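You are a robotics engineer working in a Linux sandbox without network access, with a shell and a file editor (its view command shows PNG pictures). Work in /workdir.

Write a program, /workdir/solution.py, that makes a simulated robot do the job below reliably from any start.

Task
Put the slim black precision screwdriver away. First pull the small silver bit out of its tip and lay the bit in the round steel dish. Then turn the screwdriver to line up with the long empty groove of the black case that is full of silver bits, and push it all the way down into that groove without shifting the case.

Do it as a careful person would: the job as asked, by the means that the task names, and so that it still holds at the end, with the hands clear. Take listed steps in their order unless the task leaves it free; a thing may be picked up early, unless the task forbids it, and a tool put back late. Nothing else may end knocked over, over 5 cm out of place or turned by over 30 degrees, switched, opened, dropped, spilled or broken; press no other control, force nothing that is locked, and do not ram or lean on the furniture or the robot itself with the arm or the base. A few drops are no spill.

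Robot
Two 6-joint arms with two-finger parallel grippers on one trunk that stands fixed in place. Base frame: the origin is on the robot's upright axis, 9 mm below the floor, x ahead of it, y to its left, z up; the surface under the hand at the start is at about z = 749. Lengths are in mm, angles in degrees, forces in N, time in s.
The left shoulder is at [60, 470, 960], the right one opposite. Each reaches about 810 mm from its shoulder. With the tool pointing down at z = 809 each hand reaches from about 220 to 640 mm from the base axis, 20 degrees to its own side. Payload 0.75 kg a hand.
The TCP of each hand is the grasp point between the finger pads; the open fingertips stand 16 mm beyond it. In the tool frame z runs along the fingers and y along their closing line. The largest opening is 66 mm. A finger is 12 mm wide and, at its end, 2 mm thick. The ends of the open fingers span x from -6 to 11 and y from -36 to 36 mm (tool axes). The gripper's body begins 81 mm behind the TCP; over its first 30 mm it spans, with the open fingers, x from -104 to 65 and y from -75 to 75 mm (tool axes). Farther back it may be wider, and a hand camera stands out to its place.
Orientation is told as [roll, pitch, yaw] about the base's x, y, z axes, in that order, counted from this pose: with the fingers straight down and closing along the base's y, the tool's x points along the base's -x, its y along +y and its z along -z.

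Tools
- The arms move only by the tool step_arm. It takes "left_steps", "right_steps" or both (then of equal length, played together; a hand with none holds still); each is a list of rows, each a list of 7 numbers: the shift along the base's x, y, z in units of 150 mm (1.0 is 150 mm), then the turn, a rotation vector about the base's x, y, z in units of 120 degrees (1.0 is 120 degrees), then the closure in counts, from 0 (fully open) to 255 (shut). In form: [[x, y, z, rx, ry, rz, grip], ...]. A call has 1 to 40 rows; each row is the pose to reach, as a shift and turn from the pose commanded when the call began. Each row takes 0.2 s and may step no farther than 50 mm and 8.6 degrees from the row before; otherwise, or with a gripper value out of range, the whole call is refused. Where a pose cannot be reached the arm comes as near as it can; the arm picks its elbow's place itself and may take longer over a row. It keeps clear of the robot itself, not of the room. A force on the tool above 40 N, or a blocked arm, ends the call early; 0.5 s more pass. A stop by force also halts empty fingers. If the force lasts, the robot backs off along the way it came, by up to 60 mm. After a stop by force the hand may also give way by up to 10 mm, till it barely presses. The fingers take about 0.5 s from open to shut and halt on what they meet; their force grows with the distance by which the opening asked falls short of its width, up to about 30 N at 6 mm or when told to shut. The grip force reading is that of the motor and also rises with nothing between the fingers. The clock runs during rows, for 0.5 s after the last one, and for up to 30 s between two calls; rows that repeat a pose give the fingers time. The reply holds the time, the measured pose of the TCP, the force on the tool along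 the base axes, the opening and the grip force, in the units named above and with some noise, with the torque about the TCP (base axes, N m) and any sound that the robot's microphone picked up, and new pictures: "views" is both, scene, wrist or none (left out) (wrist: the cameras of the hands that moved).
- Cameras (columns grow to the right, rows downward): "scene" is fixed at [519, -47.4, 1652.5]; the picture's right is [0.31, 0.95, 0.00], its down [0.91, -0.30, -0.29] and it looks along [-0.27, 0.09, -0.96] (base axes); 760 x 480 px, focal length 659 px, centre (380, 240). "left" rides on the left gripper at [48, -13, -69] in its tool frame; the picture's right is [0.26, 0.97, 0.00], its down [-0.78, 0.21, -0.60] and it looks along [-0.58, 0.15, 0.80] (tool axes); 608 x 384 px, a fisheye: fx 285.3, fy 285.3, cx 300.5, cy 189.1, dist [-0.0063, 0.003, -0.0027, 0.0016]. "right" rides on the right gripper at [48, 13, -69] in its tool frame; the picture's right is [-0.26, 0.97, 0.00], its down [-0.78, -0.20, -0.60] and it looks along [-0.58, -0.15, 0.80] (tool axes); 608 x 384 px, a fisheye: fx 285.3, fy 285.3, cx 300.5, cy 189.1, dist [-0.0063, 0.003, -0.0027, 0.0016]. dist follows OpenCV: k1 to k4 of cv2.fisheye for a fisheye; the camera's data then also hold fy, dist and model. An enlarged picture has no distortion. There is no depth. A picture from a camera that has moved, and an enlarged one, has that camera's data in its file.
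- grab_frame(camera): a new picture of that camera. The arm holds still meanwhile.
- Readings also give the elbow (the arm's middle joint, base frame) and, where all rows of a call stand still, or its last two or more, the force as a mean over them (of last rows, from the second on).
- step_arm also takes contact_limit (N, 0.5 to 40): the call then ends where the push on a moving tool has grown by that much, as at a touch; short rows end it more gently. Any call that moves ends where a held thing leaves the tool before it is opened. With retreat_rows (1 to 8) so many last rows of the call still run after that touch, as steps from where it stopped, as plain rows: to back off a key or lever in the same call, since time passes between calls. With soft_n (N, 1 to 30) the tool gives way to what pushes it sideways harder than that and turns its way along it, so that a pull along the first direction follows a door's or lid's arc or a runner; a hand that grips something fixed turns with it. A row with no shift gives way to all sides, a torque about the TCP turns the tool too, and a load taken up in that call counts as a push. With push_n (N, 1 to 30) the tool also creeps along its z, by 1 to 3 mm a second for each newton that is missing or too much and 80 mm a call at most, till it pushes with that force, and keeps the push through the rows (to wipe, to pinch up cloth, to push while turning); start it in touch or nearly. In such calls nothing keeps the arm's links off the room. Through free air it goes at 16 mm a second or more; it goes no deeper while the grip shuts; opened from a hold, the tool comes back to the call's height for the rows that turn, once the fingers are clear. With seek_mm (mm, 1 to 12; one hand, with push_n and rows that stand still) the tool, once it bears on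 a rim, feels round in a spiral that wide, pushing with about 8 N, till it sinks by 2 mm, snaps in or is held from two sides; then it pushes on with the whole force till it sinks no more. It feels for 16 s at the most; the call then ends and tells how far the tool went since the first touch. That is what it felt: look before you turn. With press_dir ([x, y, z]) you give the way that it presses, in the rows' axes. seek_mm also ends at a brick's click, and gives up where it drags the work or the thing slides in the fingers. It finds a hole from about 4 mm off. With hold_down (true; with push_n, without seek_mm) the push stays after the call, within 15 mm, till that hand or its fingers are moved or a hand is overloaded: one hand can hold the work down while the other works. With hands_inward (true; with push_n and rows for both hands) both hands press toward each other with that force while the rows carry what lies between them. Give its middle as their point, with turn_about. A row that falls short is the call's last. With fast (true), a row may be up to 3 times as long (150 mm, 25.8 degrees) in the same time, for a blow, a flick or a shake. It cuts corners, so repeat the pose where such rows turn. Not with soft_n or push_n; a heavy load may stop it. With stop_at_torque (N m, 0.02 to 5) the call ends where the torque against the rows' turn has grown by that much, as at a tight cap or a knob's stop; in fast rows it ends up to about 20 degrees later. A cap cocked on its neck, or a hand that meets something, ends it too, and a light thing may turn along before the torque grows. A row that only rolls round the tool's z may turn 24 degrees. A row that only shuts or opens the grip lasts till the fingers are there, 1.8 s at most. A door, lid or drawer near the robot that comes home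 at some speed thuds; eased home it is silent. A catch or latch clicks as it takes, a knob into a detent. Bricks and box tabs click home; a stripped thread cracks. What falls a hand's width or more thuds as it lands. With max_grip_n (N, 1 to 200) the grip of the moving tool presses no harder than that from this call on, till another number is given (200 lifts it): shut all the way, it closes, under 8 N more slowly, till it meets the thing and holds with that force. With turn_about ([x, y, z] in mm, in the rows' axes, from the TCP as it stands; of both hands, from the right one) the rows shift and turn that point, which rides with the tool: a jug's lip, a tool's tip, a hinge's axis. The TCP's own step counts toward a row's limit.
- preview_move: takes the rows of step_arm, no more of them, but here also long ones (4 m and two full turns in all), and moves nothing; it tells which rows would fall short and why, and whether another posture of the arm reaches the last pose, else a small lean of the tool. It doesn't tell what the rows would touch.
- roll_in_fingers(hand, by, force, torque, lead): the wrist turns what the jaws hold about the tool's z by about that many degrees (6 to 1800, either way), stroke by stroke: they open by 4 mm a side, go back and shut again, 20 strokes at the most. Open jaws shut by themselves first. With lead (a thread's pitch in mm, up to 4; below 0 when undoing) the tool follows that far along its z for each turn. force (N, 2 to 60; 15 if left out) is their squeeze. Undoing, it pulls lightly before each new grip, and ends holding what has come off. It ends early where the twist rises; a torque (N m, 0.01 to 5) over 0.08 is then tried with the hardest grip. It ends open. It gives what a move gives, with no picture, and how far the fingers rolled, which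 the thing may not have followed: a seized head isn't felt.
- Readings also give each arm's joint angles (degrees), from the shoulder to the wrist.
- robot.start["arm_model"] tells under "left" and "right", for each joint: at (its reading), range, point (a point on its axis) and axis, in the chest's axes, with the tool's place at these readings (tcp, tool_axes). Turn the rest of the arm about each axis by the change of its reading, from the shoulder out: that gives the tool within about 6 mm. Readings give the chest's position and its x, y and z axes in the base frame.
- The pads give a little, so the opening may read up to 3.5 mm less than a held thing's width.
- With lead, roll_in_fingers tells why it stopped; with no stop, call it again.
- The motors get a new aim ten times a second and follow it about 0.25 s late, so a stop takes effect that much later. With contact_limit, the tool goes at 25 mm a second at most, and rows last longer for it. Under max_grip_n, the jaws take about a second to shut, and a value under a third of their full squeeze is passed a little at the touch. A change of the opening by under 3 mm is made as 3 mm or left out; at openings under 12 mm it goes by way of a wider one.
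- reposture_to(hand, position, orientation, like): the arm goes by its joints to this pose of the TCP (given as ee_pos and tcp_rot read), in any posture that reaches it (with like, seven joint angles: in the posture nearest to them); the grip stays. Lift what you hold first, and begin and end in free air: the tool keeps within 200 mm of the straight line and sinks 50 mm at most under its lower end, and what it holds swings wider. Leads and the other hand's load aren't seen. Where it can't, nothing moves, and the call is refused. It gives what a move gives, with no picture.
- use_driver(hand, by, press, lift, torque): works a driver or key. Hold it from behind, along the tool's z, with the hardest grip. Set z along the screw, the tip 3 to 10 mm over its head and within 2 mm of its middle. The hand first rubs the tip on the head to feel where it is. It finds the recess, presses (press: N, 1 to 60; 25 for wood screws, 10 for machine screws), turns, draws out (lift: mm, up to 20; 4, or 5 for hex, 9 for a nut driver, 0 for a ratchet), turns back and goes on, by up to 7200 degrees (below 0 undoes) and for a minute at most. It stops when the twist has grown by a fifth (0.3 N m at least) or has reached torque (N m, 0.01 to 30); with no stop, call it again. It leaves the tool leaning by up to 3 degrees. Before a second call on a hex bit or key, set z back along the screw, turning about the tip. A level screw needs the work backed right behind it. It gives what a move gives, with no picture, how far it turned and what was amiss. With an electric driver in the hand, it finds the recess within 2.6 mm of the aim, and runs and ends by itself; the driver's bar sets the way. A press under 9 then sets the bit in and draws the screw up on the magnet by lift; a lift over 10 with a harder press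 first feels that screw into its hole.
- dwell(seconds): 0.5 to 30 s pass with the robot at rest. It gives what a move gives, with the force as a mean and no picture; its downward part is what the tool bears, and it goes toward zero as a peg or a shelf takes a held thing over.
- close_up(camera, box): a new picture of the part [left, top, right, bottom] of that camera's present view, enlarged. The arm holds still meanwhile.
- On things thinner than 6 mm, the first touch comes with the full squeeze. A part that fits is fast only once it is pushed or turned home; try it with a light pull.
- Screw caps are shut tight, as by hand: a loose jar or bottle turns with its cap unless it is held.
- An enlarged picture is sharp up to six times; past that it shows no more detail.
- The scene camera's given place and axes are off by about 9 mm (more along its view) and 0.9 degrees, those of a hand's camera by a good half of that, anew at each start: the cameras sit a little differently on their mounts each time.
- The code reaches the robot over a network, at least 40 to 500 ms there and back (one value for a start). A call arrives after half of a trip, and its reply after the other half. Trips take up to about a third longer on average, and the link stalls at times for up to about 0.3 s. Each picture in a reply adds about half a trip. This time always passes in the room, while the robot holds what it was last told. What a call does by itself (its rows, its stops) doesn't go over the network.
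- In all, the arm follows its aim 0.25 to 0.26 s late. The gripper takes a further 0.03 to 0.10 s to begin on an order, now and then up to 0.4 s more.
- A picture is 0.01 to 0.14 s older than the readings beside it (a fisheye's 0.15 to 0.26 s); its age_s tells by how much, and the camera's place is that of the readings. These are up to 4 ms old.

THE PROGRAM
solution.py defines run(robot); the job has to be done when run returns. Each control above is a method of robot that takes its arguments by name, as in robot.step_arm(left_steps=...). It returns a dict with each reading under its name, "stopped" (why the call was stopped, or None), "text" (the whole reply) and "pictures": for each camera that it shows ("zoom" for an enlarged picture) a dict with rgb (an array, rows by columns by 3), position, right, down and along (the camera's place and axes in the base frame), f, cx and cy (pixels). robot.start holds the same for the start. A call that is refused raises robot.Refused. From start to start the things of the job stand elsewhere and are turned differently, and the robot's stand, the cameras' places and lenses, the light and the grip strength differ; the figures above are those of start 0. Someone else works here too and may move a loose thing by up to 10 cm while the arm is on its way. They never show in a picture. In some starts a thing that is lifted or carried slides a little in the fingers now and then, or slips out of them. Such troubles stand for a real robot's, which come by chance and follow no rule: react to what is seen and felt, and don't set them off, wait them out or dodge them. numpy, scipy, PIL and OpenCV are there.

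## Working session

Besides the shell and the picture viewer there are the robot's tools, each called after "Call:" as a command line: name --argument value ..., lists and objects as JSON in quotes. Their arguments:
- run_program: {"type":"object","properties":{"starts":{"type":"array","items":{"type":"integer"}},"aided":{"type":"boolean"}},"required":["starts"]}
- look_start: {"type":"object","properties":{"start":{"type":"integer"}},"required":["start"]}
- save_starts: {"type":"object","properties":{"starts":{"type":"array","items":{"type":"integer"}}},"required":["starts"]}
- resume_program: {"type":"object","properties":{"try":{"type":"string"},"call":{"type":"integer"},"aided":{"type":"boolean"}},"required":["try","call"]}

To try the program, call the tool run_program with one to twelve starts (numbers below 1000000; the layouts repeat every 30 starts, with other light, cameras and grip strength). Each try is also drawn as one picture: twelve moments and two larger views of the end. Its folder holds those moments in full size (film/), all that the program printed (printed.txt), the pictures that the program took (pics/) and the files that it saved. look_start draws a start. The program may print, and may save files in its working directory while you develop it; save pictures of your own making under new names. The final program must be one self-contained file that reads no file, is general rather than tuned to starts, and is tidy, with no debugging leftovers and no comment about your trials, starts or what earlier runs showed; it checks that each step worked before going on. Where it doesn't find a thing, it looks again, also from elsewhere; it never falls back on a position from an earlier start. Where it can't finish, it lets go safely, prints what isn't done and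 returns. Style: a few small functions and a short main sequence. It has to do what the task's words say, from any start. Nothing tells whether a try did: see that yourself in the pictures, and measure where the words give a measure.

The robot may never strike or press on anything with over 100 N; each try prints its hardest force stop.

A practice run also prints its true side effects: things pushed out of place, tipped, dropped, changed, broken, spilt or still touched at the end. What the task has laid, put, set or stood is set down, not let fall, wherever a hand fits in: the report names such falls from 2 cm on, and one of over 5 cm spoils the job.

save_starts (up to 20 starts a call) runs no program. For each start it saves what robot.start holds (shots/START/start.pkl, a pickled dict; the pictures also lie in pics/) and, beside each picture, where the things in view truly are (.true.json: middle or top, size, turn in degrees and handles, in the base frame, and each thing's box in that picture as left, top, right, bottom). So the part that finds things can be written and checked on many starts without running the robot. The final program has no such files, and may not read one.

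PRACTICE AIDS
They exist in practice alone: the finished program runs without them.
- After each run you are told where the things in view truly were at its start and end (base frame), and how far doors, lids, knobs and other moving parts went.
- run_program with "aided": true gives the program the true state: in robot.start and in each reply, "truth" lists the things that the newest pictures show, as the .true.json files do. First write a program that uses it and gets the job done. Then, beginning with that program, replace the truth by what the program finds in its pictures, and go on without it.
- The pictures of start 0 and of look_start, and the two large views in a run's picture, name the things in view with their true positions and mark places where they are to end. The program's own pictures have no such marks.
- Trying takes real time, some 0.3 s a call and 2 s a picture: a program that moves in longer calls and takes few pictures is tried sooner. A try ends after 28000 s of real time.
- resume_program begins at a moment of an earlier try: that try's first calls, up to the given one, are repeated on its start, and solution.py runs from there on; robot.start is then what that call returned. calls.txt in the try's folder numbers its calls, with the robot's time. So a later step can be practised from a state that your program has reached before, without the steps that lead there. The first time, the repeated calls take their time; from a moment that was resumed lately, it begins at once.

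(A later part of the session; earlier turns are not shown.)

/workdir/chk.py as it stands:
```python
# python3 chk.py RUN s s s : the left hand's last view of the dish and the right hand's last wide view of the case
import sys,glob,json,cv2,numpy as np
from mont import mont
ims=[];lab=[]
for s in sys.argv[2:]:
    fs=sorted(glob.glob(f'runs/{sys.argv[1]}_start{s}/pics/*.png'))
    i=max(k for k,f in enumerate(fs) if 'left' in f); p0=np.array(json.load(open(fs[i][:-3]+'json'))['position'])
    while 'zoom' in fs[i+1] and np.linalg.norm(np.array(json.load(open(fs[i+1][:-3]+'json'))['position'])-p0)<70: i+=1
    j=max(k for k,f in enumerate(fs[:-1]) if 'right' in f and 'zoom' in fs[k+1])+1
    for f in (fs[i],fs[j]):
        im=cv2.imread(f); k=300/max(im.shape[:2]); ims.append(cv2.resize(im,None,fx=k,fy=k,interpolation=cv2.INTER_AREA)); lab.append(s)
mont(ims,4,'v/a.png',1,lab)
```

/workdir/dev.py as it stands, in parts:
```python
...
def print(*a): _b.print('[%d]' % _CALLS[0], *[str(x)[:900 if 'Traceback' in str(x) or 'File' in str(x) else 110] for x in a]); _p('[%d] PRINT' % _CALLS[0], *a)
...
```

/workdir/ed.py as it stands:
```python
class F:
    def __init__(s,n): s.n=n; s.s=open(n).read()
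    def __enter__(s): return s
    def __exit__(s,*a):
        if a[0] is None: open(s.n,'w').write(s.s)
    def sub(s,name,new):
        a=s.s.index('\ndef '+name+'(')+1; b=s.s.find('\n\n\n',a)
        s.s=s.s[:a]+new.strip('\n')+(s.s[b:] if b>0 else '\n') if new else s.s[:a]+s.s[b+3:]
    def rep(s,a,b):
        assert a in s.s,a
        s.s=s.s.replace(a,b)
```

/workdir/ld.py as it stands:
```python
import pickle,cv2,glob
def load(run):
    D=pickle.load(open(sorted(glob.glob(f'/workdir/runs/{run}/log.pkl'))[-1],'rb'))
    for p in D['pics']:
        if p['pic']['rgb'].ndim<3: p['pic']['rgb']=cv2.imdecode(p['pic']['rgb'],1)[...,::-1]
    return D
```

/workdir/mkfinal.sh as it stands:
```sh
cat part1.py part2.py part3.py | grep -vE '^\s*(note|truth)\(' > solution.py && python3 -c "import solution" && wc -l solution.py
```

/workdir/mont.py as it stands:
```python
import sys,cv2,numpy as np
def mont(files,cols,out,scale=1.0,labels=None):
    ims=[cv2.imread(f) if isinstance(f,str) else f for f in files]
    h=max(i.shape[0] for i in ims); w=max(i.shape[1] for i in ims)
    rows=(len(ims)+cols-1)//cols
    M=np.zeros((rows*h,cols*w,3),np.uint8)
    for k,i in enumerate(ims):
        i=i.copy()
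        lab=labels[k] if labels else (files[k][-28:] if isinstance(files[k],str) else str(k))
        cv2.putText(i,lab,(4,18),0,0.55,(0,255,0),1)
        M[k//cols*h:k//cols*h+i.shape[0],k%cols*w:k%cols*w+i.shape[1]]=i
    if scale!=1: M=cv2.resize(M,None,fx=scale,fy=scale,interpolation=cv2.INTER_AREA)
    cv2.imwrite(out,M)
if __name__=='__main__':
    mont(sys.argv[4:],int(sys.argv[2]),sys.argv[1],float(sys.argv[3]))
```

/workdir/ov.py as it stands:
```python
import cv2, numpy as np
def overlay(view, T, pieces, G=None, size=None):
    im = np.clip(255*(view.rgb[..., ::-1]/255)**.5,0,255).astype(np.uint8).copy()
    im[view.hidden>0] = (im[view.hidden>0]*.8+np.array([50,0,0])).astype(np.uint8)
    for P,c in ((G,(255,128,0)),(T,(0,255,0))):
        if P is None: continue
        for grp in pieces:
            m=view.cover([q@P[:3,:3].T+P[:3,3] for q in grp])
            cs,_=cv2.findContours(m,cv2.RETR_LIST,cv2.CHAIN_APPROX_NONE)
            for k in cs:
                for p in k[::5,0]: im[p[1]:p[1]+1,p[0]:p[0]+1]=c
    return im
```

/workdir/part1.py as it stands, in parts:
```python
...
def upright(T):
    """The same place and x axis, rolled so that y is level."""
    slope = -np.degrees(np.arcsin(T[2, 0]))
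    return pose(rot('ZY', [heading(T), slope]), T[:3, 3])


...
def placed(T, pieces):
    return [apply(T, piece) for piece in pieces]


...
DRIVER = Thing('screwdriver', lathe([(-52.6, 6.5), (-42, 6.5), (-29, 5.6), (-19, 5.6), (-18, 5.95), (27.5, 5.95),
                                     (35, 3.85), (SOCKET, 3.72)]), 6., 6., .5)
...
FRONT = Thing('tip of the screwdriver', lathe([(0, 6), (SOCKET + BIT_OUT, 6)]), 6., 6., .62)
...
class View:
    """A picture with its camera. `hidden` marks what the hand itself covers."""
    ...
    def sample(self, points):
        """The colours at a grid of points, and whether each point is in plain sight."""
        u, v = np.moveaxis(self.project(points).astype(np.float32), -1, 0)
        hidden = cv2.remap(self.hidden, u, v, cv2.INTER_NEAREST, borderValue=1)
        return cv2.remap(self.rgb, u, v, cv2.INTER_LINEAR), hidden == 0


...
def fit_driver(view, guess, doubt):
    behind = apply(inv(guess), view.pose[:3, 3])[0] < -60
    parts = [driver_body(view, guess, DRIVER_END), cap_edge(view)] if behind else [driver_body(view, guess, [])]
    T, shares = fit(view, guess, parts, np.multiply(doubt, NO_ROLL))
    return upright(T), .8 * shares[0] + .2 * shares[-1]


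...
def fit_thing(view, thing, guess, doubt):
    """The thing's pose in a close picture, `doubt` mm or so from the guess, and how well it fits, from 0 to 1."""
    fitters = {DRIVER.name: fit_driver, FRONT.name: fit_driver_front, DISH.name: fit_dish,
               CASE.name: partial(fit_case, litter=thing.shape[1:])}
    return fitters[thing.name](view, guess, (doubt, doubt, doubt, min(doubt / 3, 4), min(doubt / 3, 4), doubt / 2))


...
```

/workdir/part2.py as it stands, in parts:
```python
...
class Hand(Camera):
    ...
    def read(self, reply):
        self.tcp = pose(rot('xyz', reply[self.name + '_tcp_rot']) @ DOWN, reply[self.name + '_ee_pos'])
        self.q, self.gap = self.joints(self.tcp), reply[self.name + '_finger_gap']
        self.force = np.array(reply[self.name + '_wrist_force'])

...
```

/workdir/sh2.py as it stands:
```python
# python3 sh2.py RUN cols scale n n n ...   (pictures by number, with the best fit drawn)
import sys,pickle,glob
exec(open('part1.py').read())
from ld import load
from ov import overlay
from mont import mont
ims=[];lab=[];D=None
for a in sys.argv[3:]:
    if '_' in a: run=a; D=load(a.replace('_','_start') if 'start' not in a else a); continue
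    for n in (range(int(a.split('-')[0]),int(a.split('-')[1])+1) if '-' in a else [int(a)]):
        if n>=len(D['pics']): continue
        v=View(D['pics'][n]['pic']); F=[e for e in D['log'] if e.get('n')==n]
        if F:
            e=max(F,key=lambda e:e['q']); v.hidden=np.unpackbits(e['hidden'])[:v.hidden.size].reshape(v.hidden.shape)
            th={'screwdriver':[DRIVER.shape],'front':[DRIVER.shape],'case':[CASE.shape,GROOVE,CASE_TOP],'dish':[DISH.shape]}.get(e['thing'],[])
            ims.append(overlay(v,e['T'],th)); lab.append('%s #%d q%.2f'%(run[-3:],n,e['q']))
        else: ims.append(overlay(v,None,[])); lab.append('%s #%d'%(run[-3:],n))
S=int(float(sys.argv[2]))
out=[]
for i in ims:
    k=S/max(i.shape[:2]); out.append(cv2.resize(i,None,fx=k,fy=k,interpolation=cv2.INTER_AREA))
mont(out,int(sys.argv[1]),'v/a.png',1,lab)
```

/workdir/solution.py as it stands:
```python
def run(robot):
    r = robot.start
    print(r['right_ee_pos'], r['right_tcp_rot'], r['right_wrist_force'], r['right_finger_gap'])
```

```bash
cd /workdir && cat > t42.py <<'P'
import sys,glob,pickle,time,os
os.environ['OMP_NUM_THREADS']='1'; os.environ['OPENBLAS_NUM_THREADS']='1'
exec(open('part1.py').read())
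cv2.setNumThreads(1)
from multiprocessing import Pool
from ld import load
def job(run):
    D=load(run); out=[]; top={}
    for e in D['log']:
        if 'thing' in e: top[e['n']]=max(top.get(e['n'],0),e['q'])
    E=[e for e in D['log'] if 'thing' in e and e['q']==0 and e['thing'][:3] in('tip','scr') and np.isscalar(e['doubt'])]
    for e in E[::len(E)//60+1]:
        v=View(D['pics'][e['n']]['pic']); v.hidden=np.unpackbits(e['hidden'])[:v.hidden.size].reshape(v.hidden.shape)
        T,q=fit_thing(v,DRIVER if e['thing'][0]=='s' else FRONT,e['guess'],e['doubt']); out.append((round(float(q),2),round(float(top[e['n']]),2),run,e['n'],e['thing'][:3],round(e['doubt'])))
    return out
runs=[d.split('/')[1] for d in sorted(glob.glob('runs/05[2-7]_*/log.pkl'))+sorted(glob.glob('runs/03[5-9]_*/log.pkl'))]
with Pool(2) as p: R=sum(p.map(job,runs,1),[])
R.sort(reverse=True); print(len(R)); [print(r) for r in R[:10]]
P
timeout 550 python3 t42.py
```

```text
141
(0.75, 0.6, '052_start84', 86, 'scr', 12)
(0.73, 0.6, '052_start84', 86, 'scr', 12)
(0.72, 0.96, '052_start84', 226, 'scr', 12)
(0.69, 0.0, '052_start84', 176, 'scr', 12)
(0.69, 0.0, '036_start73', 19, 'scr', 9)
(0.69, 0.0, '036_start73', 19, 'scr', 9)
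(0.69, 0.0, '036_start73', 19, 'scr', 9)
(0.68, 0.62, '052_start85', 65, 'scr', 12)
(0.63, 0.96, '052_start84', 226, 'scr', 12)
(0.59, 0.77, '052_start85', 50, 'scr', 12)
```

```bash
cd /workdir && python3 sh2.py 4 380 052_84 86 176 052_85 65 036_73 19
```

```text
(no output)
```

View /workdir/v/a.png

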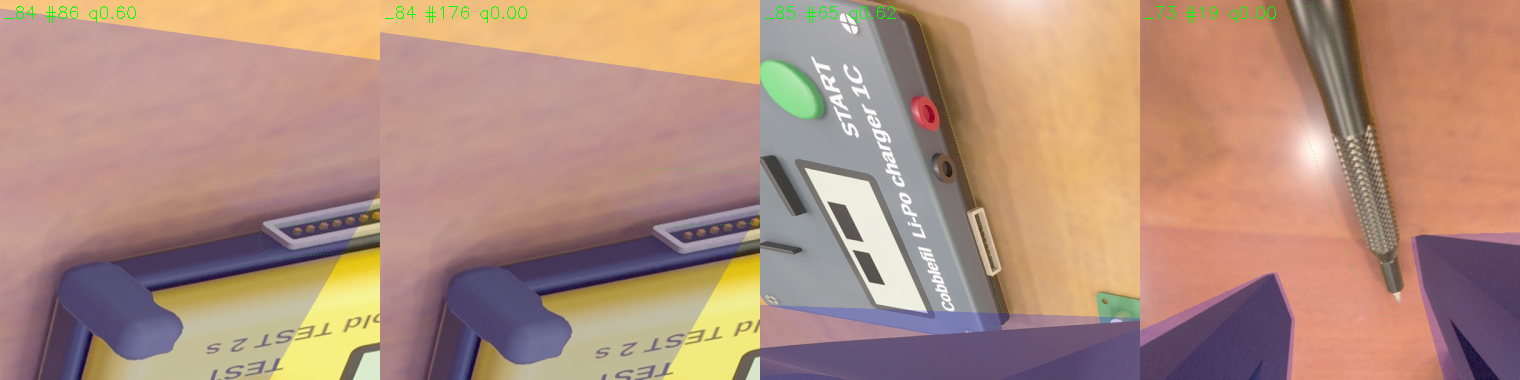

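```bash
cd /workdir && cat > t43.py <<'P'
import sys,glob,pickle,time,os
exec(open('part1.py').read())
from ld import load
R=[]
for d in sorted(glob.glob('runs/05[2-7]_*/log.pkl')):
    run=d.split('/')[1]; D=load(run); top={}
    for e in D['log']:
        if e.get('thing')=='screwdriver' and e['q']>max(.5,top.get(e['n'],{'q':0})['q']): top[e['n']]=e
    for n,e in top.items():
        v=View(D['pics'][n]['pic']); v.hidden=np.unpackbits(e['hidden'])[:v.hidden.size].reshape(v.hidden.shape)
        R.append((round(float(v.sample(placed(e['T'],DRIVER.shape))[1].mean()),2),round(float(e['q']),2),run,n,np.isscalar(e['doubt'])))
R.sort(); print(len(R)); [print(r) for r in R[:14]]; print(min(r for r in R if not r[-1]))
P
python3 t43.py
```

```text
421
(0.04, 0.96, '052_start84', 226, True)
(0.04, 1.0, '052_start84', 137, True)
(0.14, 0.6, '052_start84', 86, True)
(0.45, 0.95, '055_start93', 32, False)
(0.46, 0.95, '052_start84', 36, False)
(0.46, 0.96, '055_start93', 44, False)
(0.46, 0.97, '054_start79', 43, False)
(0.47, 0.95, '054_start84', 40, False)
(0.47, 0.96, '054_start79', 32, False)
(0.47, 0.98, '053_start82', 44, False)
(0.48, 0.53, '055_start92', 47, False)
(0.48, 0.95, '053_start83', 40, False)
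(0.48, 0.95, '053_start83', 69, False)
(0.48, 0.95, '054_start83', 76, False)
(0.45, 0.95, '055_start93', 32, False)
```

```bash
cd /workdir && python3 - <<'P'
from ed import F
with F('part1.py') as f:
    f.rep("""    return upright(T), .8 * shares[0] + .2 * shares[-1]
""","""    in_sight = view.sample(placed(T, DRIVER.shape))[1].mean()
    return upright(T), (.8 * shares[0] + .2 * shares[-1]) * min(in_sight / .4, 1)
""")
P
python3 t41.py | grep '>' | head -3; sh mkfinal.sh; awk 'length>120' solution.py; cp solution.py final_v6.py; for i in 1 2 3; do cp part$i.py part${i}_v6.py; done
```

```text
  > 0.65 [282.3  98.  753.8] 44 0.01
  > 0.65 [282.2  98.  753.8] 44 0.01
  > 0.68 [281.4  97.2 754.4] 44 0.01
1291 solution.py
```

Call:
run_program --starts '[153,154,155,156,157,158,159,160,161,162]'

```text
start 153: the program ran to its end; ended at 268 s after 184 calls; force stops 0; side effects: none; picture: runs/061_start153/film.png
truly, at the start (base frame, mm): precision screwdriver middle [503.0, 31.0, 736.0], turned 8.0 degrees; steel parts dish middle [356.0, 233.0, 745.0], turned -21.0 degrees; bit case groove top [417.0, -119.0, 737.0], turned 168.0 degrees; nut socket bit middle [426.0, -174.0, 751.0], turned 168.0 degrees; nut socket bit middle [440.0, -177.0, 751.0], turned 168.0 degrees; nut socket bit middle [455.0, -180.0, 751.0], turned 168.0 degrees; nut socket bit middle [469.0, -183.0, 751.0], turned 168.0 degrees; thick hex bit middle [428.0, -163.0, 751.0], turned 168.0 degrees; thick hex bit middle [443.0, -166.0, 751.0], turned 168.0 degrees; thick hex bit middle [457.0, -169.0, 751.0], turned 168.0 degrees; nut socket bit middle [483.0, -186.0, 751.0], turned 168.0 degrees; thin hex bit middle [431.0, -153.0, 751.0], turned 168.0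 degrees; thin hex bit middle [445.0, -156.0, 751.0], turned 168.0 degrees; thick hex bit middle [471.0, -172.0, 751.0], turned 168.0 degrees; thin hex bit middle [459.0, -159.0, 751.0], turned 168.0 degrees; thick hex bit middle [485.0, -175.0, 751.0], turned 168.0 degrees
truly, at the end (base frame, mm): precision screwdriver middle [417.0, -118.0, 743.0], turned 79.0 degrees; steel parts dish middle [356.0, 233.0, 745.0], turned -21.0 degrees; bit case groove top [417.0, -119.0, 737.0], turned 168.0 degrees; cross-head bit middle [356.0, 228.0, 746.0], turned -12.0 degrees; motor driver board middle [586.0, 396.0, 736.0], turned 3.0 degrees; solder reel middle [590.0, 593.0, 741.0], turned 23.0 degrees; soldering iron stand middle [626.0, 488.0, 754.0], turned 3.0 degrees
truly, parts that move: charger start button slides from 0 (shut) to 2 (open) mm: -0 at the start, -0 to -0 on the way, -0 at the end; checker test button slides from 0 (shut) to 2 (open) mm: -0 at the start, -0 to -0 on the way, -0 at the end; kitchen scale tare button slides from 0 (shut) to 2 (open) mm: -0 at the start, -0 to -0 on the way, -0 at the end

start 154: the program ran to its end; ended at 211 s after 133 calls; force stops 0; side effects: none; picture: runs/061_start154/film.png
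truly, at the start (base frame, mm): precision screwdriver middle [459.0, -21.0, 753.0], turned 2.0 degrees; steel parts dish middle [404.0, 241.0, 761.0], turned 173.0 degrees; bit case groove top [358.0, -162.0, 753.0], turned 162.0 degrees; nut socket bit middle [361.0, -217.0, 768.0], turned 162.0 degrees; nut socket bit middle [375.0, -222.0, 767.0], turned 162.0 degrees; nut socket bit middle [389.0, -226.0, 768.0], turned 162.0 degrees; nut socket bit middle [402.0, -231.0, 768.0], turned 162.0 degrees; thick hex bit middle [365.0, -207.0, 768.0], turned 162.0 degrees; thick hex bit middle [378.0, -211.0, 768.0], turned 162.0 degrees; thick hex bit middle [392.0, -216.0, 768.0], turned 162.0 degrees; nut socket bit middle [416.0, -235.0, 768.0], turned 162.0 degrees; thin hex bit middle [368.0, -197.0, 768.0], turned 162.0 degrees; thin hex bit middle [382.0, -201.0, 768.0], turned 162.0 degrees; thick hex bit middle [406.0, -221.0, 768.0], turned 162.0 degrees; thin hex bit middle [396.0, -206.0, 768.0], turned 162.0 degrees; flat-tip bit middle [371.0, -186.0, 768.0], turned 162.0 degrees
truly, at the end (base frame, mm): precision screwdriver middle [358.0, -160.0, 760.0], turned 72.0 degrees; steel parts dish middle [402.0, 241.0, 761.0], turned 174.0 degrees; bit case groove top [358.0, -161.0, 753.0], turned 162.0 degrees; cross-head bit middle [404.0, 238.0, 762.0], turned 2.0 degrees; nut socket bit middle [362.0, -217.0, 768.0], turned 162.0 degrees; nut socket bit middle [375.0, -221.0, 767.0], turned 162.0 degrees; nut socket bit middle [389.0, -226.0, 767.0], turned 162.0 degrees; nut socket bit middle [403.0, -230.0, 767.0], turned 162.0 degrees; nut socket bit middle [417.0, -235.0, 768.0], turned 162.0 degrees; thick hex bit middle [365.0, -206.0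, 768.0], turned 162.0 degrees; thick hex bit middle [379.0, -211.0, 768.0], turned 162.0 degrees; thick hex bit middle [393.0, -215.0, 768.0], turned 162.0 degrees; thick hex bit middle [406.0, -220.0, 768.0], turned 162.0 degrees; thick hex bit middle [420.0, -225.0, 768.0], turned 162.0 degrees; thin hex bit middle [368.0, -196.0, 768.0], turned 162.0 degrees; thin hex bit middle [382.0, -201.0, 768.0], turned 162.0 degrees

start 155: the program ran to its end; ended at 204 s after 133 calls; force stops 0; side effects: none; picture: runs/061_start155/film.png
truly, at the start (base frame, mm): precision screwdriver middle [465.0, -5.0, 742.0], turned 0.0 degrees; steel parts dish middle [430.0, 117.0, 750.0], turned -116.0 degrees; bit case groove top [360.0, -142.0, 743.0], turned 160.0 degrees; cross-head bit middle [521.0, -5.0, 742.0], turned 0.0 degrees; kitchen scale tare button middle [546.0, -292.0, 755.0], slid to -0.0 (shut 0.0, open 2.0); nut socket bit middle [416.0, -217.0, 757.0], turned 160.0 degrees; nut socket bit middle [403.0, -212.0, 757.0], turned 160.0 degrees; thick hex bit middle [420.0, -207.0, 757.0], turned 160.0 degrees; nut socket bit middle [389.0, -207.0, 757.0], turned 160.0 degrees; thick hex bit middle [406.0, -202.0, 757.0], turned 160.0 degrees; thin hex bit middle [424.0, -197.0, 757.0], turned 160.0 degrees; checker test button middle [611.0, 93.0, 764.0], slid to -0.0 (shut 0.0, open 2.0); nut socket bit middle [375.0, -203.0, 757.0], turned 160.0 degrees; thin hex bit middle [410.0, -192.0, 757.0], turned 160.0 degrees; thick hex bit middle [393.0, -197.0, 757.0], turned 160.0 degrees; flat-tip bit middle [427.0, -187.0, 757.0], turned 160.0 degrees
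truly, at the end (base frame, mm): precision screwdriver middle [360.0, -141.0, 749.0], turned 70.0 degrees; steel parts dish middle [428.0, 117.0, 750.0], turned -116.0 degrees; bit case groove top [360.0, -142.0, 743.0], turned 160.0 degrees; nut socket bit middle [362.0, -197.0, 757.0], turned 160.0 degrees; nut socket bit middle [376.0, -202.0, 757.0], turned 160.0 degrees; nut socket bit middle [389.0, -207.0, 757.0], turned 160.0 degrees; nut socket bit middle [403.0, -212.0, 757.0], turned 160.0 degrees; nut socket bit middle [416.0, -217.0, 757.0], turned 160.0 degrees; thick hex bit middle [366.0, -187.0, 757.0], turned 160.0 degrees; thick hex bit middle [379.0, -192.0, 757.0], turned 160.0 degrees; thick hex bit middle [393.0, -197.0, 757.0], turned 160.0 degrees; thick hex bit middle [407.0, -202.0, 757.0], turned 160.0 degrees; thick hex bit middle [420.0, -207.0, 757.0], turned 160.0 degrees; thin hex bit middle [369.0, -177.0, 757.0], turned 160.0 degrees; thin hex bit middle [383.0, -182.0, 757.0], turned 160.0 degrees; thin hex bit middle [397.0, -187.0, 757.0], turned 160.0 degrees
truly, parts that move: kitchen scale tare button slides from 0 (shut) to 2 (open) mm: -0 at the start, -0 to -0 on the way, -0 at the end; checker test button slides from 0 (shut) to 2 (open) mm: -0 at the start, -0 to -0 on the way, -0 at the end; charger start button slides from 0 (shut) to 2 (open) mm: -0 at the start, -0 to -0 on the way, -0 at the end

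start 156: the program ran to its end; ended at 330 s after 226 calls; force stops 0; side effects: none; picture: runs/061_start156/film.png
truly, at the start (base frame, mm): precision screwdriver middle [489.0, 48.0, 743.0], turned 0.0 degrees; steel parts dish middle [389.0, 215.0, 751.0], turned -116.0 degrees; bit case groove top [383.0, -89.0, 744.0], turned 160.0 degrees; nut socket bit middle [386.0, -145.0, 758.0], turned 160.0 degrees; nut socket bit middle [399.0, -150.0, 758.0], turned 160.0 degrees; nut socket bit middle [413.0, -155.0, 758.0], turned 160.0 degrees; nut socket bit middle [427.0, -160.0, 758.0], turned 160.0 degrees; thick hex bit middle [389.0, -135.0, 758.0], turned 160.0 degrees; thick hex bit middle [403.0, -140.0, 758.0], turned 160.0 degrees; nut socket bit middle [440.0, -165.0, 758.0], turned 160.0 degrees; thick hex bit middle [417.0, -145.0, 758.0], turned 160.0 degrees; thin hex bit middle [393.0, -124.0, 758.0], turned 160.0 degrees; thick hex bit middle [430.0, -149.0, 758.0], turned 160.0 degrees; thin hex bit middle [407.0, -129.0, 758.0], turned 160.0 degrees; thin hex bit middle [420.0, -134.0, 758.0], turned 160.0 degrees; thick hex bit middle [444.0, -154.0, 758.0], turned 160.0 degrees
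truly, at the end (base frame, mm): precision screwdriver middle [383.0, -90.0, 750.0], turned 71.0 degrees; steel parts dish middle [387.0, 215.0, 751.0], turned -116.0 degrees; bit case groove top [384.0, -89.0, 744.0], turned 160.0 degrees; cross-head bit middle [390.0, 213.0, 752.0], turned -7.0 degrees; pliers middle [607.0, -557.0, 744.0], turned 95.0 degrees; nut socket bit middle [386.0, -145.0, 758.0], turned 160.0 degrees; nut socket bit middle [399.0, -150.0, 758.0], turned 160.0 degrees; motor driver board middle [620.0, 398.0, 741.0], turned -5.0 degrees; nut socket bit middle [413.0, -155.0, 758.0], turned 160.0 degrees; nut socket bit middle [427.0, -160.0, 758.0], turned 160.0 degrees; nut socket bit middle [440.0, -164.0, 758.0], turned 160.0 degrees; thick hex bit middle [390.0, -134.0, 758.0], turned 160.0 degrees; thick hex bit middle [403.0, -139.0, 758.0], turned 160.0 degrees
truly, parts that move: checker test button slides from 0 (shut) to 2 (open) mm: -0 at the start, -0 to -0 on the way, -0 at the end; charger start button slides from 0 (shut) to 2 (open) mm: -0 at the start, -0 to -0 on the way, -0 at the end
pull_bit: the screwdriver sits badly in the fingers

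start 157: the program ran to its end; ended at 347 s after 227 calls; force stops 0; side effects: none; picture: runs/061_start157/film.png
truly, at the start (base frame, mm): precision screwdriver middle [464.0, 27.0, 753.0], turned 2.0 degrees; steel parts dish middle [454.0, 287.0, 762.0], turned 119.0 degrees; bit case groove top [364.0, -114.0, 754.0], turned 162.0 degrees; nut socket bit middle [368.0, -169.0, 768.0], turned 162.0 degrees; nut socket bit middle [382.0, -174.0, 768.0], turned 162.0 degrees; nut socket bit middle [395.0, -178.0, 768.0], turned 162.0 degrees; nut socket bit middle [409.0, -183.0, 768.0], turned 162.0 degrees; thick hex bit middle [371.0, -159.0, 768.0], turned 162.0 degrees; thick hex bit middle [385.0, -163.0, 768.0], turned 162.0 degrees; nut socket bit middle [423.0, -187.0, 768.0], turned 162.0 degrees; thick hex bit middle [399.0, -168.0, 768.0], turned 162.0 degrees; thin hex bit middle [374.0, -149.0, 768.0], turned 162.0 degrees; thin hex bit middle [388.0, -153.0, 768.0], turned 162.0 degrees; thick hex bit middle [413.0, -172.0, 768.0], turned 162.0 degrees; thin hex bit middle [402.0, -158.0, 768.0], turned 162.0 degrees; thick hex bit middle [426.0, -177.0, 768.0], turned 162.0 degrees
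truly, at the end (base frame, mm): precision screwdriver middle [363.0, -115.0, 760.0], turned 163.0 degrees; steel parts dish middle [454.0, 287.0, 762.0], turned 119.0 degrees; bit case groove top [364.0, -113.0, 754.0], turned 162.0 degrees; cross-head bit middle [455.0, 284.0, 762.0], turned 177.0 degrees; nut socket bit middle [368.0, -169.0, 768.0], turned 162.0 degrees; nut socket bit middle [382.0, -174.0, 768.0], turned 162.0 degrees; nut socket bit middle [396.0, -178.0, 768.0], turned 162.0 degrees; nut socket bit middle [409.0, -182.0, 768.0], turned 162.0 degrees; nut socket bit middle [423.0, -187.0, 768.0], turned 162.0 degrees; motor driver board middle [583.0, 382.0, 752.0], turned -3.0 degrees; thick hex bit middle [371.0, -159.0, 768.0], turned 162.0 degrees; thick hex bit middle [385.0, -163.0, 768.0], turned 162.0 degrees; thick hex bit middle [399.0, -168.0, 768.0], turned 162.0 degrees; thick hex bit middle [413.0, -172.0, 768.0], turned 162.0 degrees; thick hex bit middle [427.0, -177.0, 768.0], turned 162.0 degrees; pliers middle [604.0, -573.0, 755.0], turned 97.0 degrees
truly, parts that move: charger start button slides from 0 (shut) to 2 (open) mm: -0 at the start, -0 to -0 on the way, -0 at the end; checker test button slides from 0 (shut) to 2 (open) mm: -0 at the start, -0 to -0 on the way, -0 at the end
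pull_bit: the right arm was stopped: stopped in row 4 (right hand): the held thing left the tool; the commanded pose is now the measured one

start 158: the program ran to its end; ended at 240 s after 167 calls; force stops 0; side effects: none; picture: runs/061_start158/film.png
truly, at the start (base frame, mm): precision screwdriver middle [455.0, -10.0, 747.0], turned -2.0 degrees; steel parts dish middle [373.0, 168.0, 755.0], turned -87.0 degrees; bit case groove top [345.0, -143.0, 747.0], turned 158.0 degrees; nut socket bit middle [372.0, -210.0, 762.0], turned 158.0 degrees; nut socket bit middle [359.0, -204.0, 761.0], turned 158.0 degrees; nut socket bit middle [386.0, -215.0, 762.0], turned 158.0 degrees; nut socket bit middle [346.0, -199.0, 762.0], turned 158.0 degrees; nut socket bit middle [399.0, -220.0, 762.0], turned 158.0 degrees; nut socket bit middle [379.0, -154.0, 761.0], turned 158.0 degrees; nut socket bit middle [366.0, -148.0, 761.0], turned 158.0 degrees; nut socket bit middle [420.0, -170.0, 762.0], turned 158.0 degrees; bit case middle [379.0, -156.0, 750.0], turned 158.0 degrees; kitchen scale tare button middle [527.0, -300.0, 760.0], slid to -0.0 (shut 0.0, open 2.0); kitchen scale middle [619.0, -255.0, 749.0], turned -97.0 degrees; spare chassis middle [590.0, -61.0, 749.0], turned -7.0 degrees; battery checker middle [622.0, 112.0, 756.0], turned -7.0 degrees
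truly, at the end (base frame, mm): precision screwdriver middle [345.0, -141.0, 754.0], turned 158.0 degrees; steel parts dish middle [373.0, 168.0, 755.0], turned -87.0 degrees; bit case groove top [346.0, -142.0, 747.0], turned 158.0 degrees; nut socket bit middle [373.0, -209.0, 761.0], turned 158.0 degrees; nut socket bit middle [386.0, -214.0, 761.0], turned 158.0 degrees; nut socket bit middle [359.0, -204.0, 761.0], turned 158.0 degrees; nut socket bit middle [400.0, -220.0, 762.0], turned 158.0 degrees; nut socket bit middle [346.0, -198.0, 762.0], turned 158.0 degrees; thick hex bit middle [377.0, -199.0, 762.0], turned 158.0 degrees; thick hex bit middle [390.0, -204.0, 762.0], turned 158.0 degrees; thick hex bit middle [363.0, -194.0, 762.0], turned 158.0 degrees; thick hex bit middle [404.0, -210.0, 762.0], turned 158.0 degrees; pliers middle [553.0, -618.0, 748.0], turned 93.0 degrees; kitchen scale tare button middle [527.0, -300.0, 760.0], slid to -0.0 (shut 0.0, open 2.0); thin hex bit middle [381.0, -189.0, 762.0], turned 158.0 degrees; thin hex bit middle [394.0, -194.0, 762.0], turned 158.0 degrees
truly, parts that move: kitchen scale tare button slides from 0 (shut) to 2 (open) mm: -0 at the start, -0 to -0 on the way, -0 at the end
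pull_bit: the right arm was stopped: stopped in row 17 (right hand): the held thing left the tool; the commanded pose is now the measured one

start 159: the program ran to its end; ended at 296 s after 190 calls; force stops 0; side effects: none; picture: runs/061_start159/film.png
truly, at the start (base frame, mm): precision screwdriver middle [471.0, 29.0, 737.0], turned 1.0 degrees; steel parts dish middle [467.0, 279.0, 746.0], turned -95.0 degrees; bit case groove top [369.0, -110.0, 738.0], turned 161.0 degrees; nut socket bit middle [386.0, -171.0, 752.0], turned 161.0 degrees; nut socket bit middle [372.0, -166.0, 752.0], turned 161.0 degrees; nut socket bit middle [399.0, -175.0, 752.0], turned 161.0 degrees; nut socket bit middle [413.0, -180.0, 752.0], turned 161.0 degrees; thick hex bit middle [389.0, -160.0, 752.0], turned 161.0 degrees; thick hex bit middle [375.0, -156.0, 752.0], turned 161.0 degrees; nut socket bit middle [427.0, -185.0, 752.0], turned 161.0 degrees; thick hex bit middle [403.0, -165.0, 752.0], turned 161.0 degrees; thick hex bit middle [417.0, -170.0, 752.0], turned 161.0 degrees; thin hex bit middle [393.0, -150.0, 752.0], turned 161.0 degrees; thin hex bit middle [379.0, -145.0, 752.0], turned 161.0 degrees; thin hex bit middle [406.0, -155.0, 752.0], turned 161.0 degrees; thin hex bit middle [420.0, -159.0, 752.0], turned 161.0 degrees
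truly, at the end (base frame, mm): precision screwdriver middle [368.0, -112.0, 744.0], turned 70.0 degrees; steel parts dish middle [466.0, 279.0, 746.0], turned -95.0 degrees; bit case groove top [369.0, -110.0, 738.0], turned 161.0 degrees; cross-head bit middle [469.0, 278.0, 747.0], turned 6.0 degrees; nut socket bit middle [372.0, -166.0, 752.0], turned 161.0 degrees; nut socket bit middle [386.0, -170.0, 752.0], turned 161.0 degrees; nut socket bit middle [400.0, -175.0, 752.0], turned 161.0 degrees; nut socket bit middle [413.0, -180.0, 752.0], turned 161.0 degrees; nut socket bit middle [427.0, -184.0, 752.0], turned 161.0 degrees; motor driver board middle [596.0, 382.0, 737.0], turned -4.0 degrees; brass tip cleaner middle [598.0, 642.0, 743.0], turned -4.0 degrees; pliers middle [601.0, -573.0, 739.0], turned 96.0 degrees; thick hex bit middle [389.0, -160.0, 752.0], turned 161.0 degrees; thick hex bit middle [403.0, -165.0, 752.0], turned 161.0 degrees; thick hex bit middle [417.0, -169.0, 752.0], turned 161.0 degrees; thick hex bit middle [431.0, -174.0, 752.0], turned 161.0 degrees
truly, parts that move: charger start button slides from 0 (shut) to 2 (open) mm: -0 at the start, -0 to -0 on the way, -0 at the end; checker test button slides from 0 (shut) to 2 (open) mm: -0 at the start, -0 to -0 on the way, -0 at the end; kitchen scale tare button slides from 0 (shut) to 2 (open) mm: -0 at the start, -0 to -0 on the way, -0 at the end

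start 160: the program ran to its end; ended at 234 s after 138 calls; force stops 0; side effects: none; picture: runs/061_start160/film.png
truly, at the start (base frame, mm): precision screwdriver middle [483.0, -18.0, 746.0], turned 2.0 degrees; steel parts dish middle [383.0, 155.0, 755.0], turned -125.0 degrees; bit case groove top [381.0, -158.0, 747.0], turned 162.0 degrees; nut socket bit middle [426.0, -228.0, 761.0], turned 162.0 degrees; nut socket bit middle [440.0, -232.0, 761.0], turned 162.0 degrees; nut socket bit middle [413.0, -223.0, 761.0], turned 162.0 degrees; nut socket bit middle [399.0, -219.0, 761.0], turned 162.0 degrees; nut socket bit middle [385.0, -214.0, 761.0], turned 162.0 degrees; thick hex bit middle [430.0, -217.0, 761.0], turned 162.0 degrees; thick hex bit middle [443.0, -222.0, 761.0], turned 162.0 degrees; thick hex bit middle [416.0, -213.0, 761.0], turned 162.0 degrees; thick hex bit middle [402.0, -208.0, 761.0], turned 162.0 degrees; thick hex bit middle [388.0, -204.0, 761.0], turned 162.0 degrees; thin hex bit middle [433.0, -207.0, 761.0], turned 162.0 degrees; thin hex bit middle [447.0, -211.0, 761.0], turned 162.0 degrees; thin hex bit middle [419.0, -202.0, 761.0], turned 162.0 degrees
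truly, at the end (base frame, mm): precision screwdriver middle [383.0, -157.0, 753.0], turned 71.0 degrees; steel parts dish middle [383.0, 155.0, 755.0], turned -125.0 degrees; bit case groove top [382.0, -158.0, 747.0], turned 162.0 degrees; nut socket bit middle [385.0, -214.0, 761.0], turned 162.0 degrees; nut socket bit middle [399.0, -218.0, 761.0], turned 162.0 degrees; nut socket bit middle [413.0, -223.0, 761.0], turned 162.0 degrees; nut socket bit middle [427.0, -227.0, 761.0], turned 162.0 degrees; nut socket bit middle [440.0, -232.0, 761.0], turned 162.0 degrees; thick hex bit middle [403.0, -208.0, 761.0], turned 162.0 degrees; thick hex bit middle [416.0, -212.0, 761.0], turned 162.0 degrees; thick hex bit middle [430.0, -217.0, 761.0], turned 162.0 degrees; thick hex bit middle [444.0, -222.0, 761.0], turned 162.0 degrees; thin hex bit middle [392.0, -193.0, 761.0], turned 162.0 degrees; thin hex bit middle [406.0, -198.0, 761.0], turned 162.0 degrees; thin hex bit middle [420.0, -202.0, 761.0], turned 162.0 degrees; thin hex bit middle [433.0, -207.0, 761.0], turned 162.0 degrees

start 161: the program ran to its end; ended at 206 s after 138 calls; force stops 0; side effects: none; picture: runs/061_start161/film.png
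truly, at the start (base frame, mm): precision screwdriver middle [442.0, 27.0, 751.0], turned 2.0 degrees; steel parts dish middle [381.0, 211.0, 759.0], turned 103.0 degrees; bit case groove top [341.0, -113.0, 752.0], turned 162.0 degrees; nut socket bit middle [345.0, -169.0, 766.0], turned 162.0 degrees; nut socket bit middle [359.0, -173.0, 766.0], turned 162.0 degrees; thick hex bit middle [348.0, -158.0, 766.0], turned 162.0 degrees; thin hex bit middle [352.0, -148.0, 766.0], turned 162.0 degrees; nut socket bit middle [362.0, -117.0, 766.0], turned 162.0 degrees; flat-tip bit middle [355.0, -138.0, 766.0], turned 162.0 degrees; pointed bit middle [358.0, -127.0, 766.0], turned 162.0 degrees; thick hex bit middle [362.0, -163.0, 766.0], turned 162.0 degrees; thin hex bit middle [365.0, -152.0, 766.0], turned 162.0 degrees; nut socket bit middle [372.0, -178.0, 766.0], turned 162.0 degrees; nut socket bit middle [376.0, -121.0, 766.0], turned 162.0 degrees; flat-tip bit middle [369.0, -142.0, 766.0], turned 162.0 degrees; pointed bit middle [372.0, -132.0, 766.0], turned 162.0 degrees
truly, at the end (base frame, mm): precision screwdriver middle [340.0, -114.0, 758.0], turned 160.0 degrees; steel parts dish middle [381.0, 211.0, 759.0], turned 103.0 degrees; bit case groove top [341.0, -113.0, 752.0], turned 162.0 degrees; cross-head bit middle [379.0, 207.0, 760.0], turned 164.0 degrees; pliers middle [578.0, -574.0, 753.0], turned 97.0 degrees; motor driver board middle [563.0, 381.0, 750.0], turned -3.0 degrees; nut socket bit middle [359.0, -173.0, 766.0], turned 162.0 degrees; nut socket bit middle [372.0, -178.0, 766.0], turned 162.0 degrees; nut socket bit middle [345.0, -168.0, 766.0], turned 162.0 degrees; nut socket bit middle [386.0, -182.0, 766.0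], turned 162.0 degrees; nut socket bit middle [400.0, -187.0, 766.0], turned 162.0 degrees; thick hex bit middle [362.0, -163.0, 766.0], turned 162.0 degrees; thick hex bit middle [376.0, -167.0, 766.0], turned 162.0 degrees; thick hex bit middle [390.0, -172.0, 766.0], turned 162.0 degrees; thick hex bit middle [403.0, -176.0, 766.0], turned 162.0 degrees; kitchen scale tare button middle [532.0, -258.0, 764.0], slid to -0.0 (shut 0.0, open 2.0)
truly, parts that move: charger start button slides from 0 (shut) to 2 (open) mm: -0 at the start, -0 to -0 on the way, -0 at the end; checker test button slides from 0 (shut) to 2 (open) mm: -0 at the start, -0 to -0 on the way, -0 at the end; kitchen scale tare button slides from 0 (shut) to 2 (open) mm: -0 at the start, -0 to -0 on the way, -0 at the end

start 162: the program ran to its end; ended at 266 s after 204 calls; force stops 0; side effects: none; picture: runs/061_start162/film.png
truly, at the start (base frame, mm): precision screwdriver middle [495.0, 3.0, 754.0], turned 1.0 degrees; steel parts dish middle [386.0, 207.0, 762.0], turned 128.0 degrees; bit case groove top [391.0, -136.0, 755.0], turned 161.0 degrees; nut socket bit middle [394.0, -191.0, 769.0], turned 161.0 degrees; nut socket bit middle [407.0, -196.0, 769.0], turned 161.0 degrees; nut socket bit middle [412.0, -140.0, 769.0], turned 161.0 degrees; nut socket bit middle [425.0, -145.0, 769.0], turned 161.0 degrees; nut socket bit middle [421.0, -201.0, 769.0], turned 161.0 degrees; nut socket bit middle [439.0, -149.0, 769.0], turned 161.0 degrees; nut socket bit middle [435.0, -206.0, 769.0], turned 161.0 degrees; nut socket bit middle [453.0, -154.0, 769.0], turned 161.0 degrees; bit case middle [425.0, -147.0, 758.0], turned 161.0 degrees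; nut socket bit middle [448.0, -210.0, 769.0], turned 161.0 degrees; nut socket bit middle [466.0, -159.0, 769.0], turned 161.0 degrees; kitchen scale tare button middle [579.0, -284.0, 767.0], slid to -0.0 (shut 0.0, open 2.0)
truly, at the end (base frame, mm): precision screwdriver middle [391.0, -136.0, 761.0], turned 70.0 degrees; steel parts dish middle [386.0, 207.0, 762.0], turned 128.0 degrees; bit case groove top [391.0, -135.0, 755.0], turned 161.0 degrees; cross-head bit middle [385.0, 204.0, 763.0], turned 176.0 degrees; nut socket bit middle [394.0, -191.0, 769.0], turned 161.0 degrees; nut socket bit middle [408.0, -196.0, 769.0], turned 161.0 degrees; nut socket bit middle [421.0, -201.0, 769.0], turned 161.0 degrees; nut socket bit middle [435.0, -205.0, 769.0], turned 161.0 degrees; nut socket bit middle [449.0, -210.0, 769.0], turned 161.0 degrees; thick hex bit middle [397.0, -181.0, 769.0], turned 161.0 degrees; thick hex bit middle [411.0, -186.0, 769.0], turned 161.0 degrees; thick hex bit middle [425.0, -190.0, 769.0], turned 161.0 degrees; thick hex bit middle [439.0, -195.0, 769.0], turned 161.0 degrees; thick hex bit middle [452.0, -200.0, 769.0], turned 161.0 degrees; thin hex bit middle [401.0, -170.0, 769.0], turned 161.0 degrees; thin hex bit middle [415.0, -175.0, 769.0], turned 161.0 degrees
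truly, parts that move: kitchen scale tare button slides from 0 (shut) to 2 (open) mm: -0 at the start, -0 to -0 on the way, -0 at the end; charger start button slides from 0 (shut) to 2 (open) mm: -0 at the start, -0 to -0 on the way, -0 at the end
```

```bash
cd /workdir && python3 chk.py 061 155 158 160
```

```text
(no output)
```

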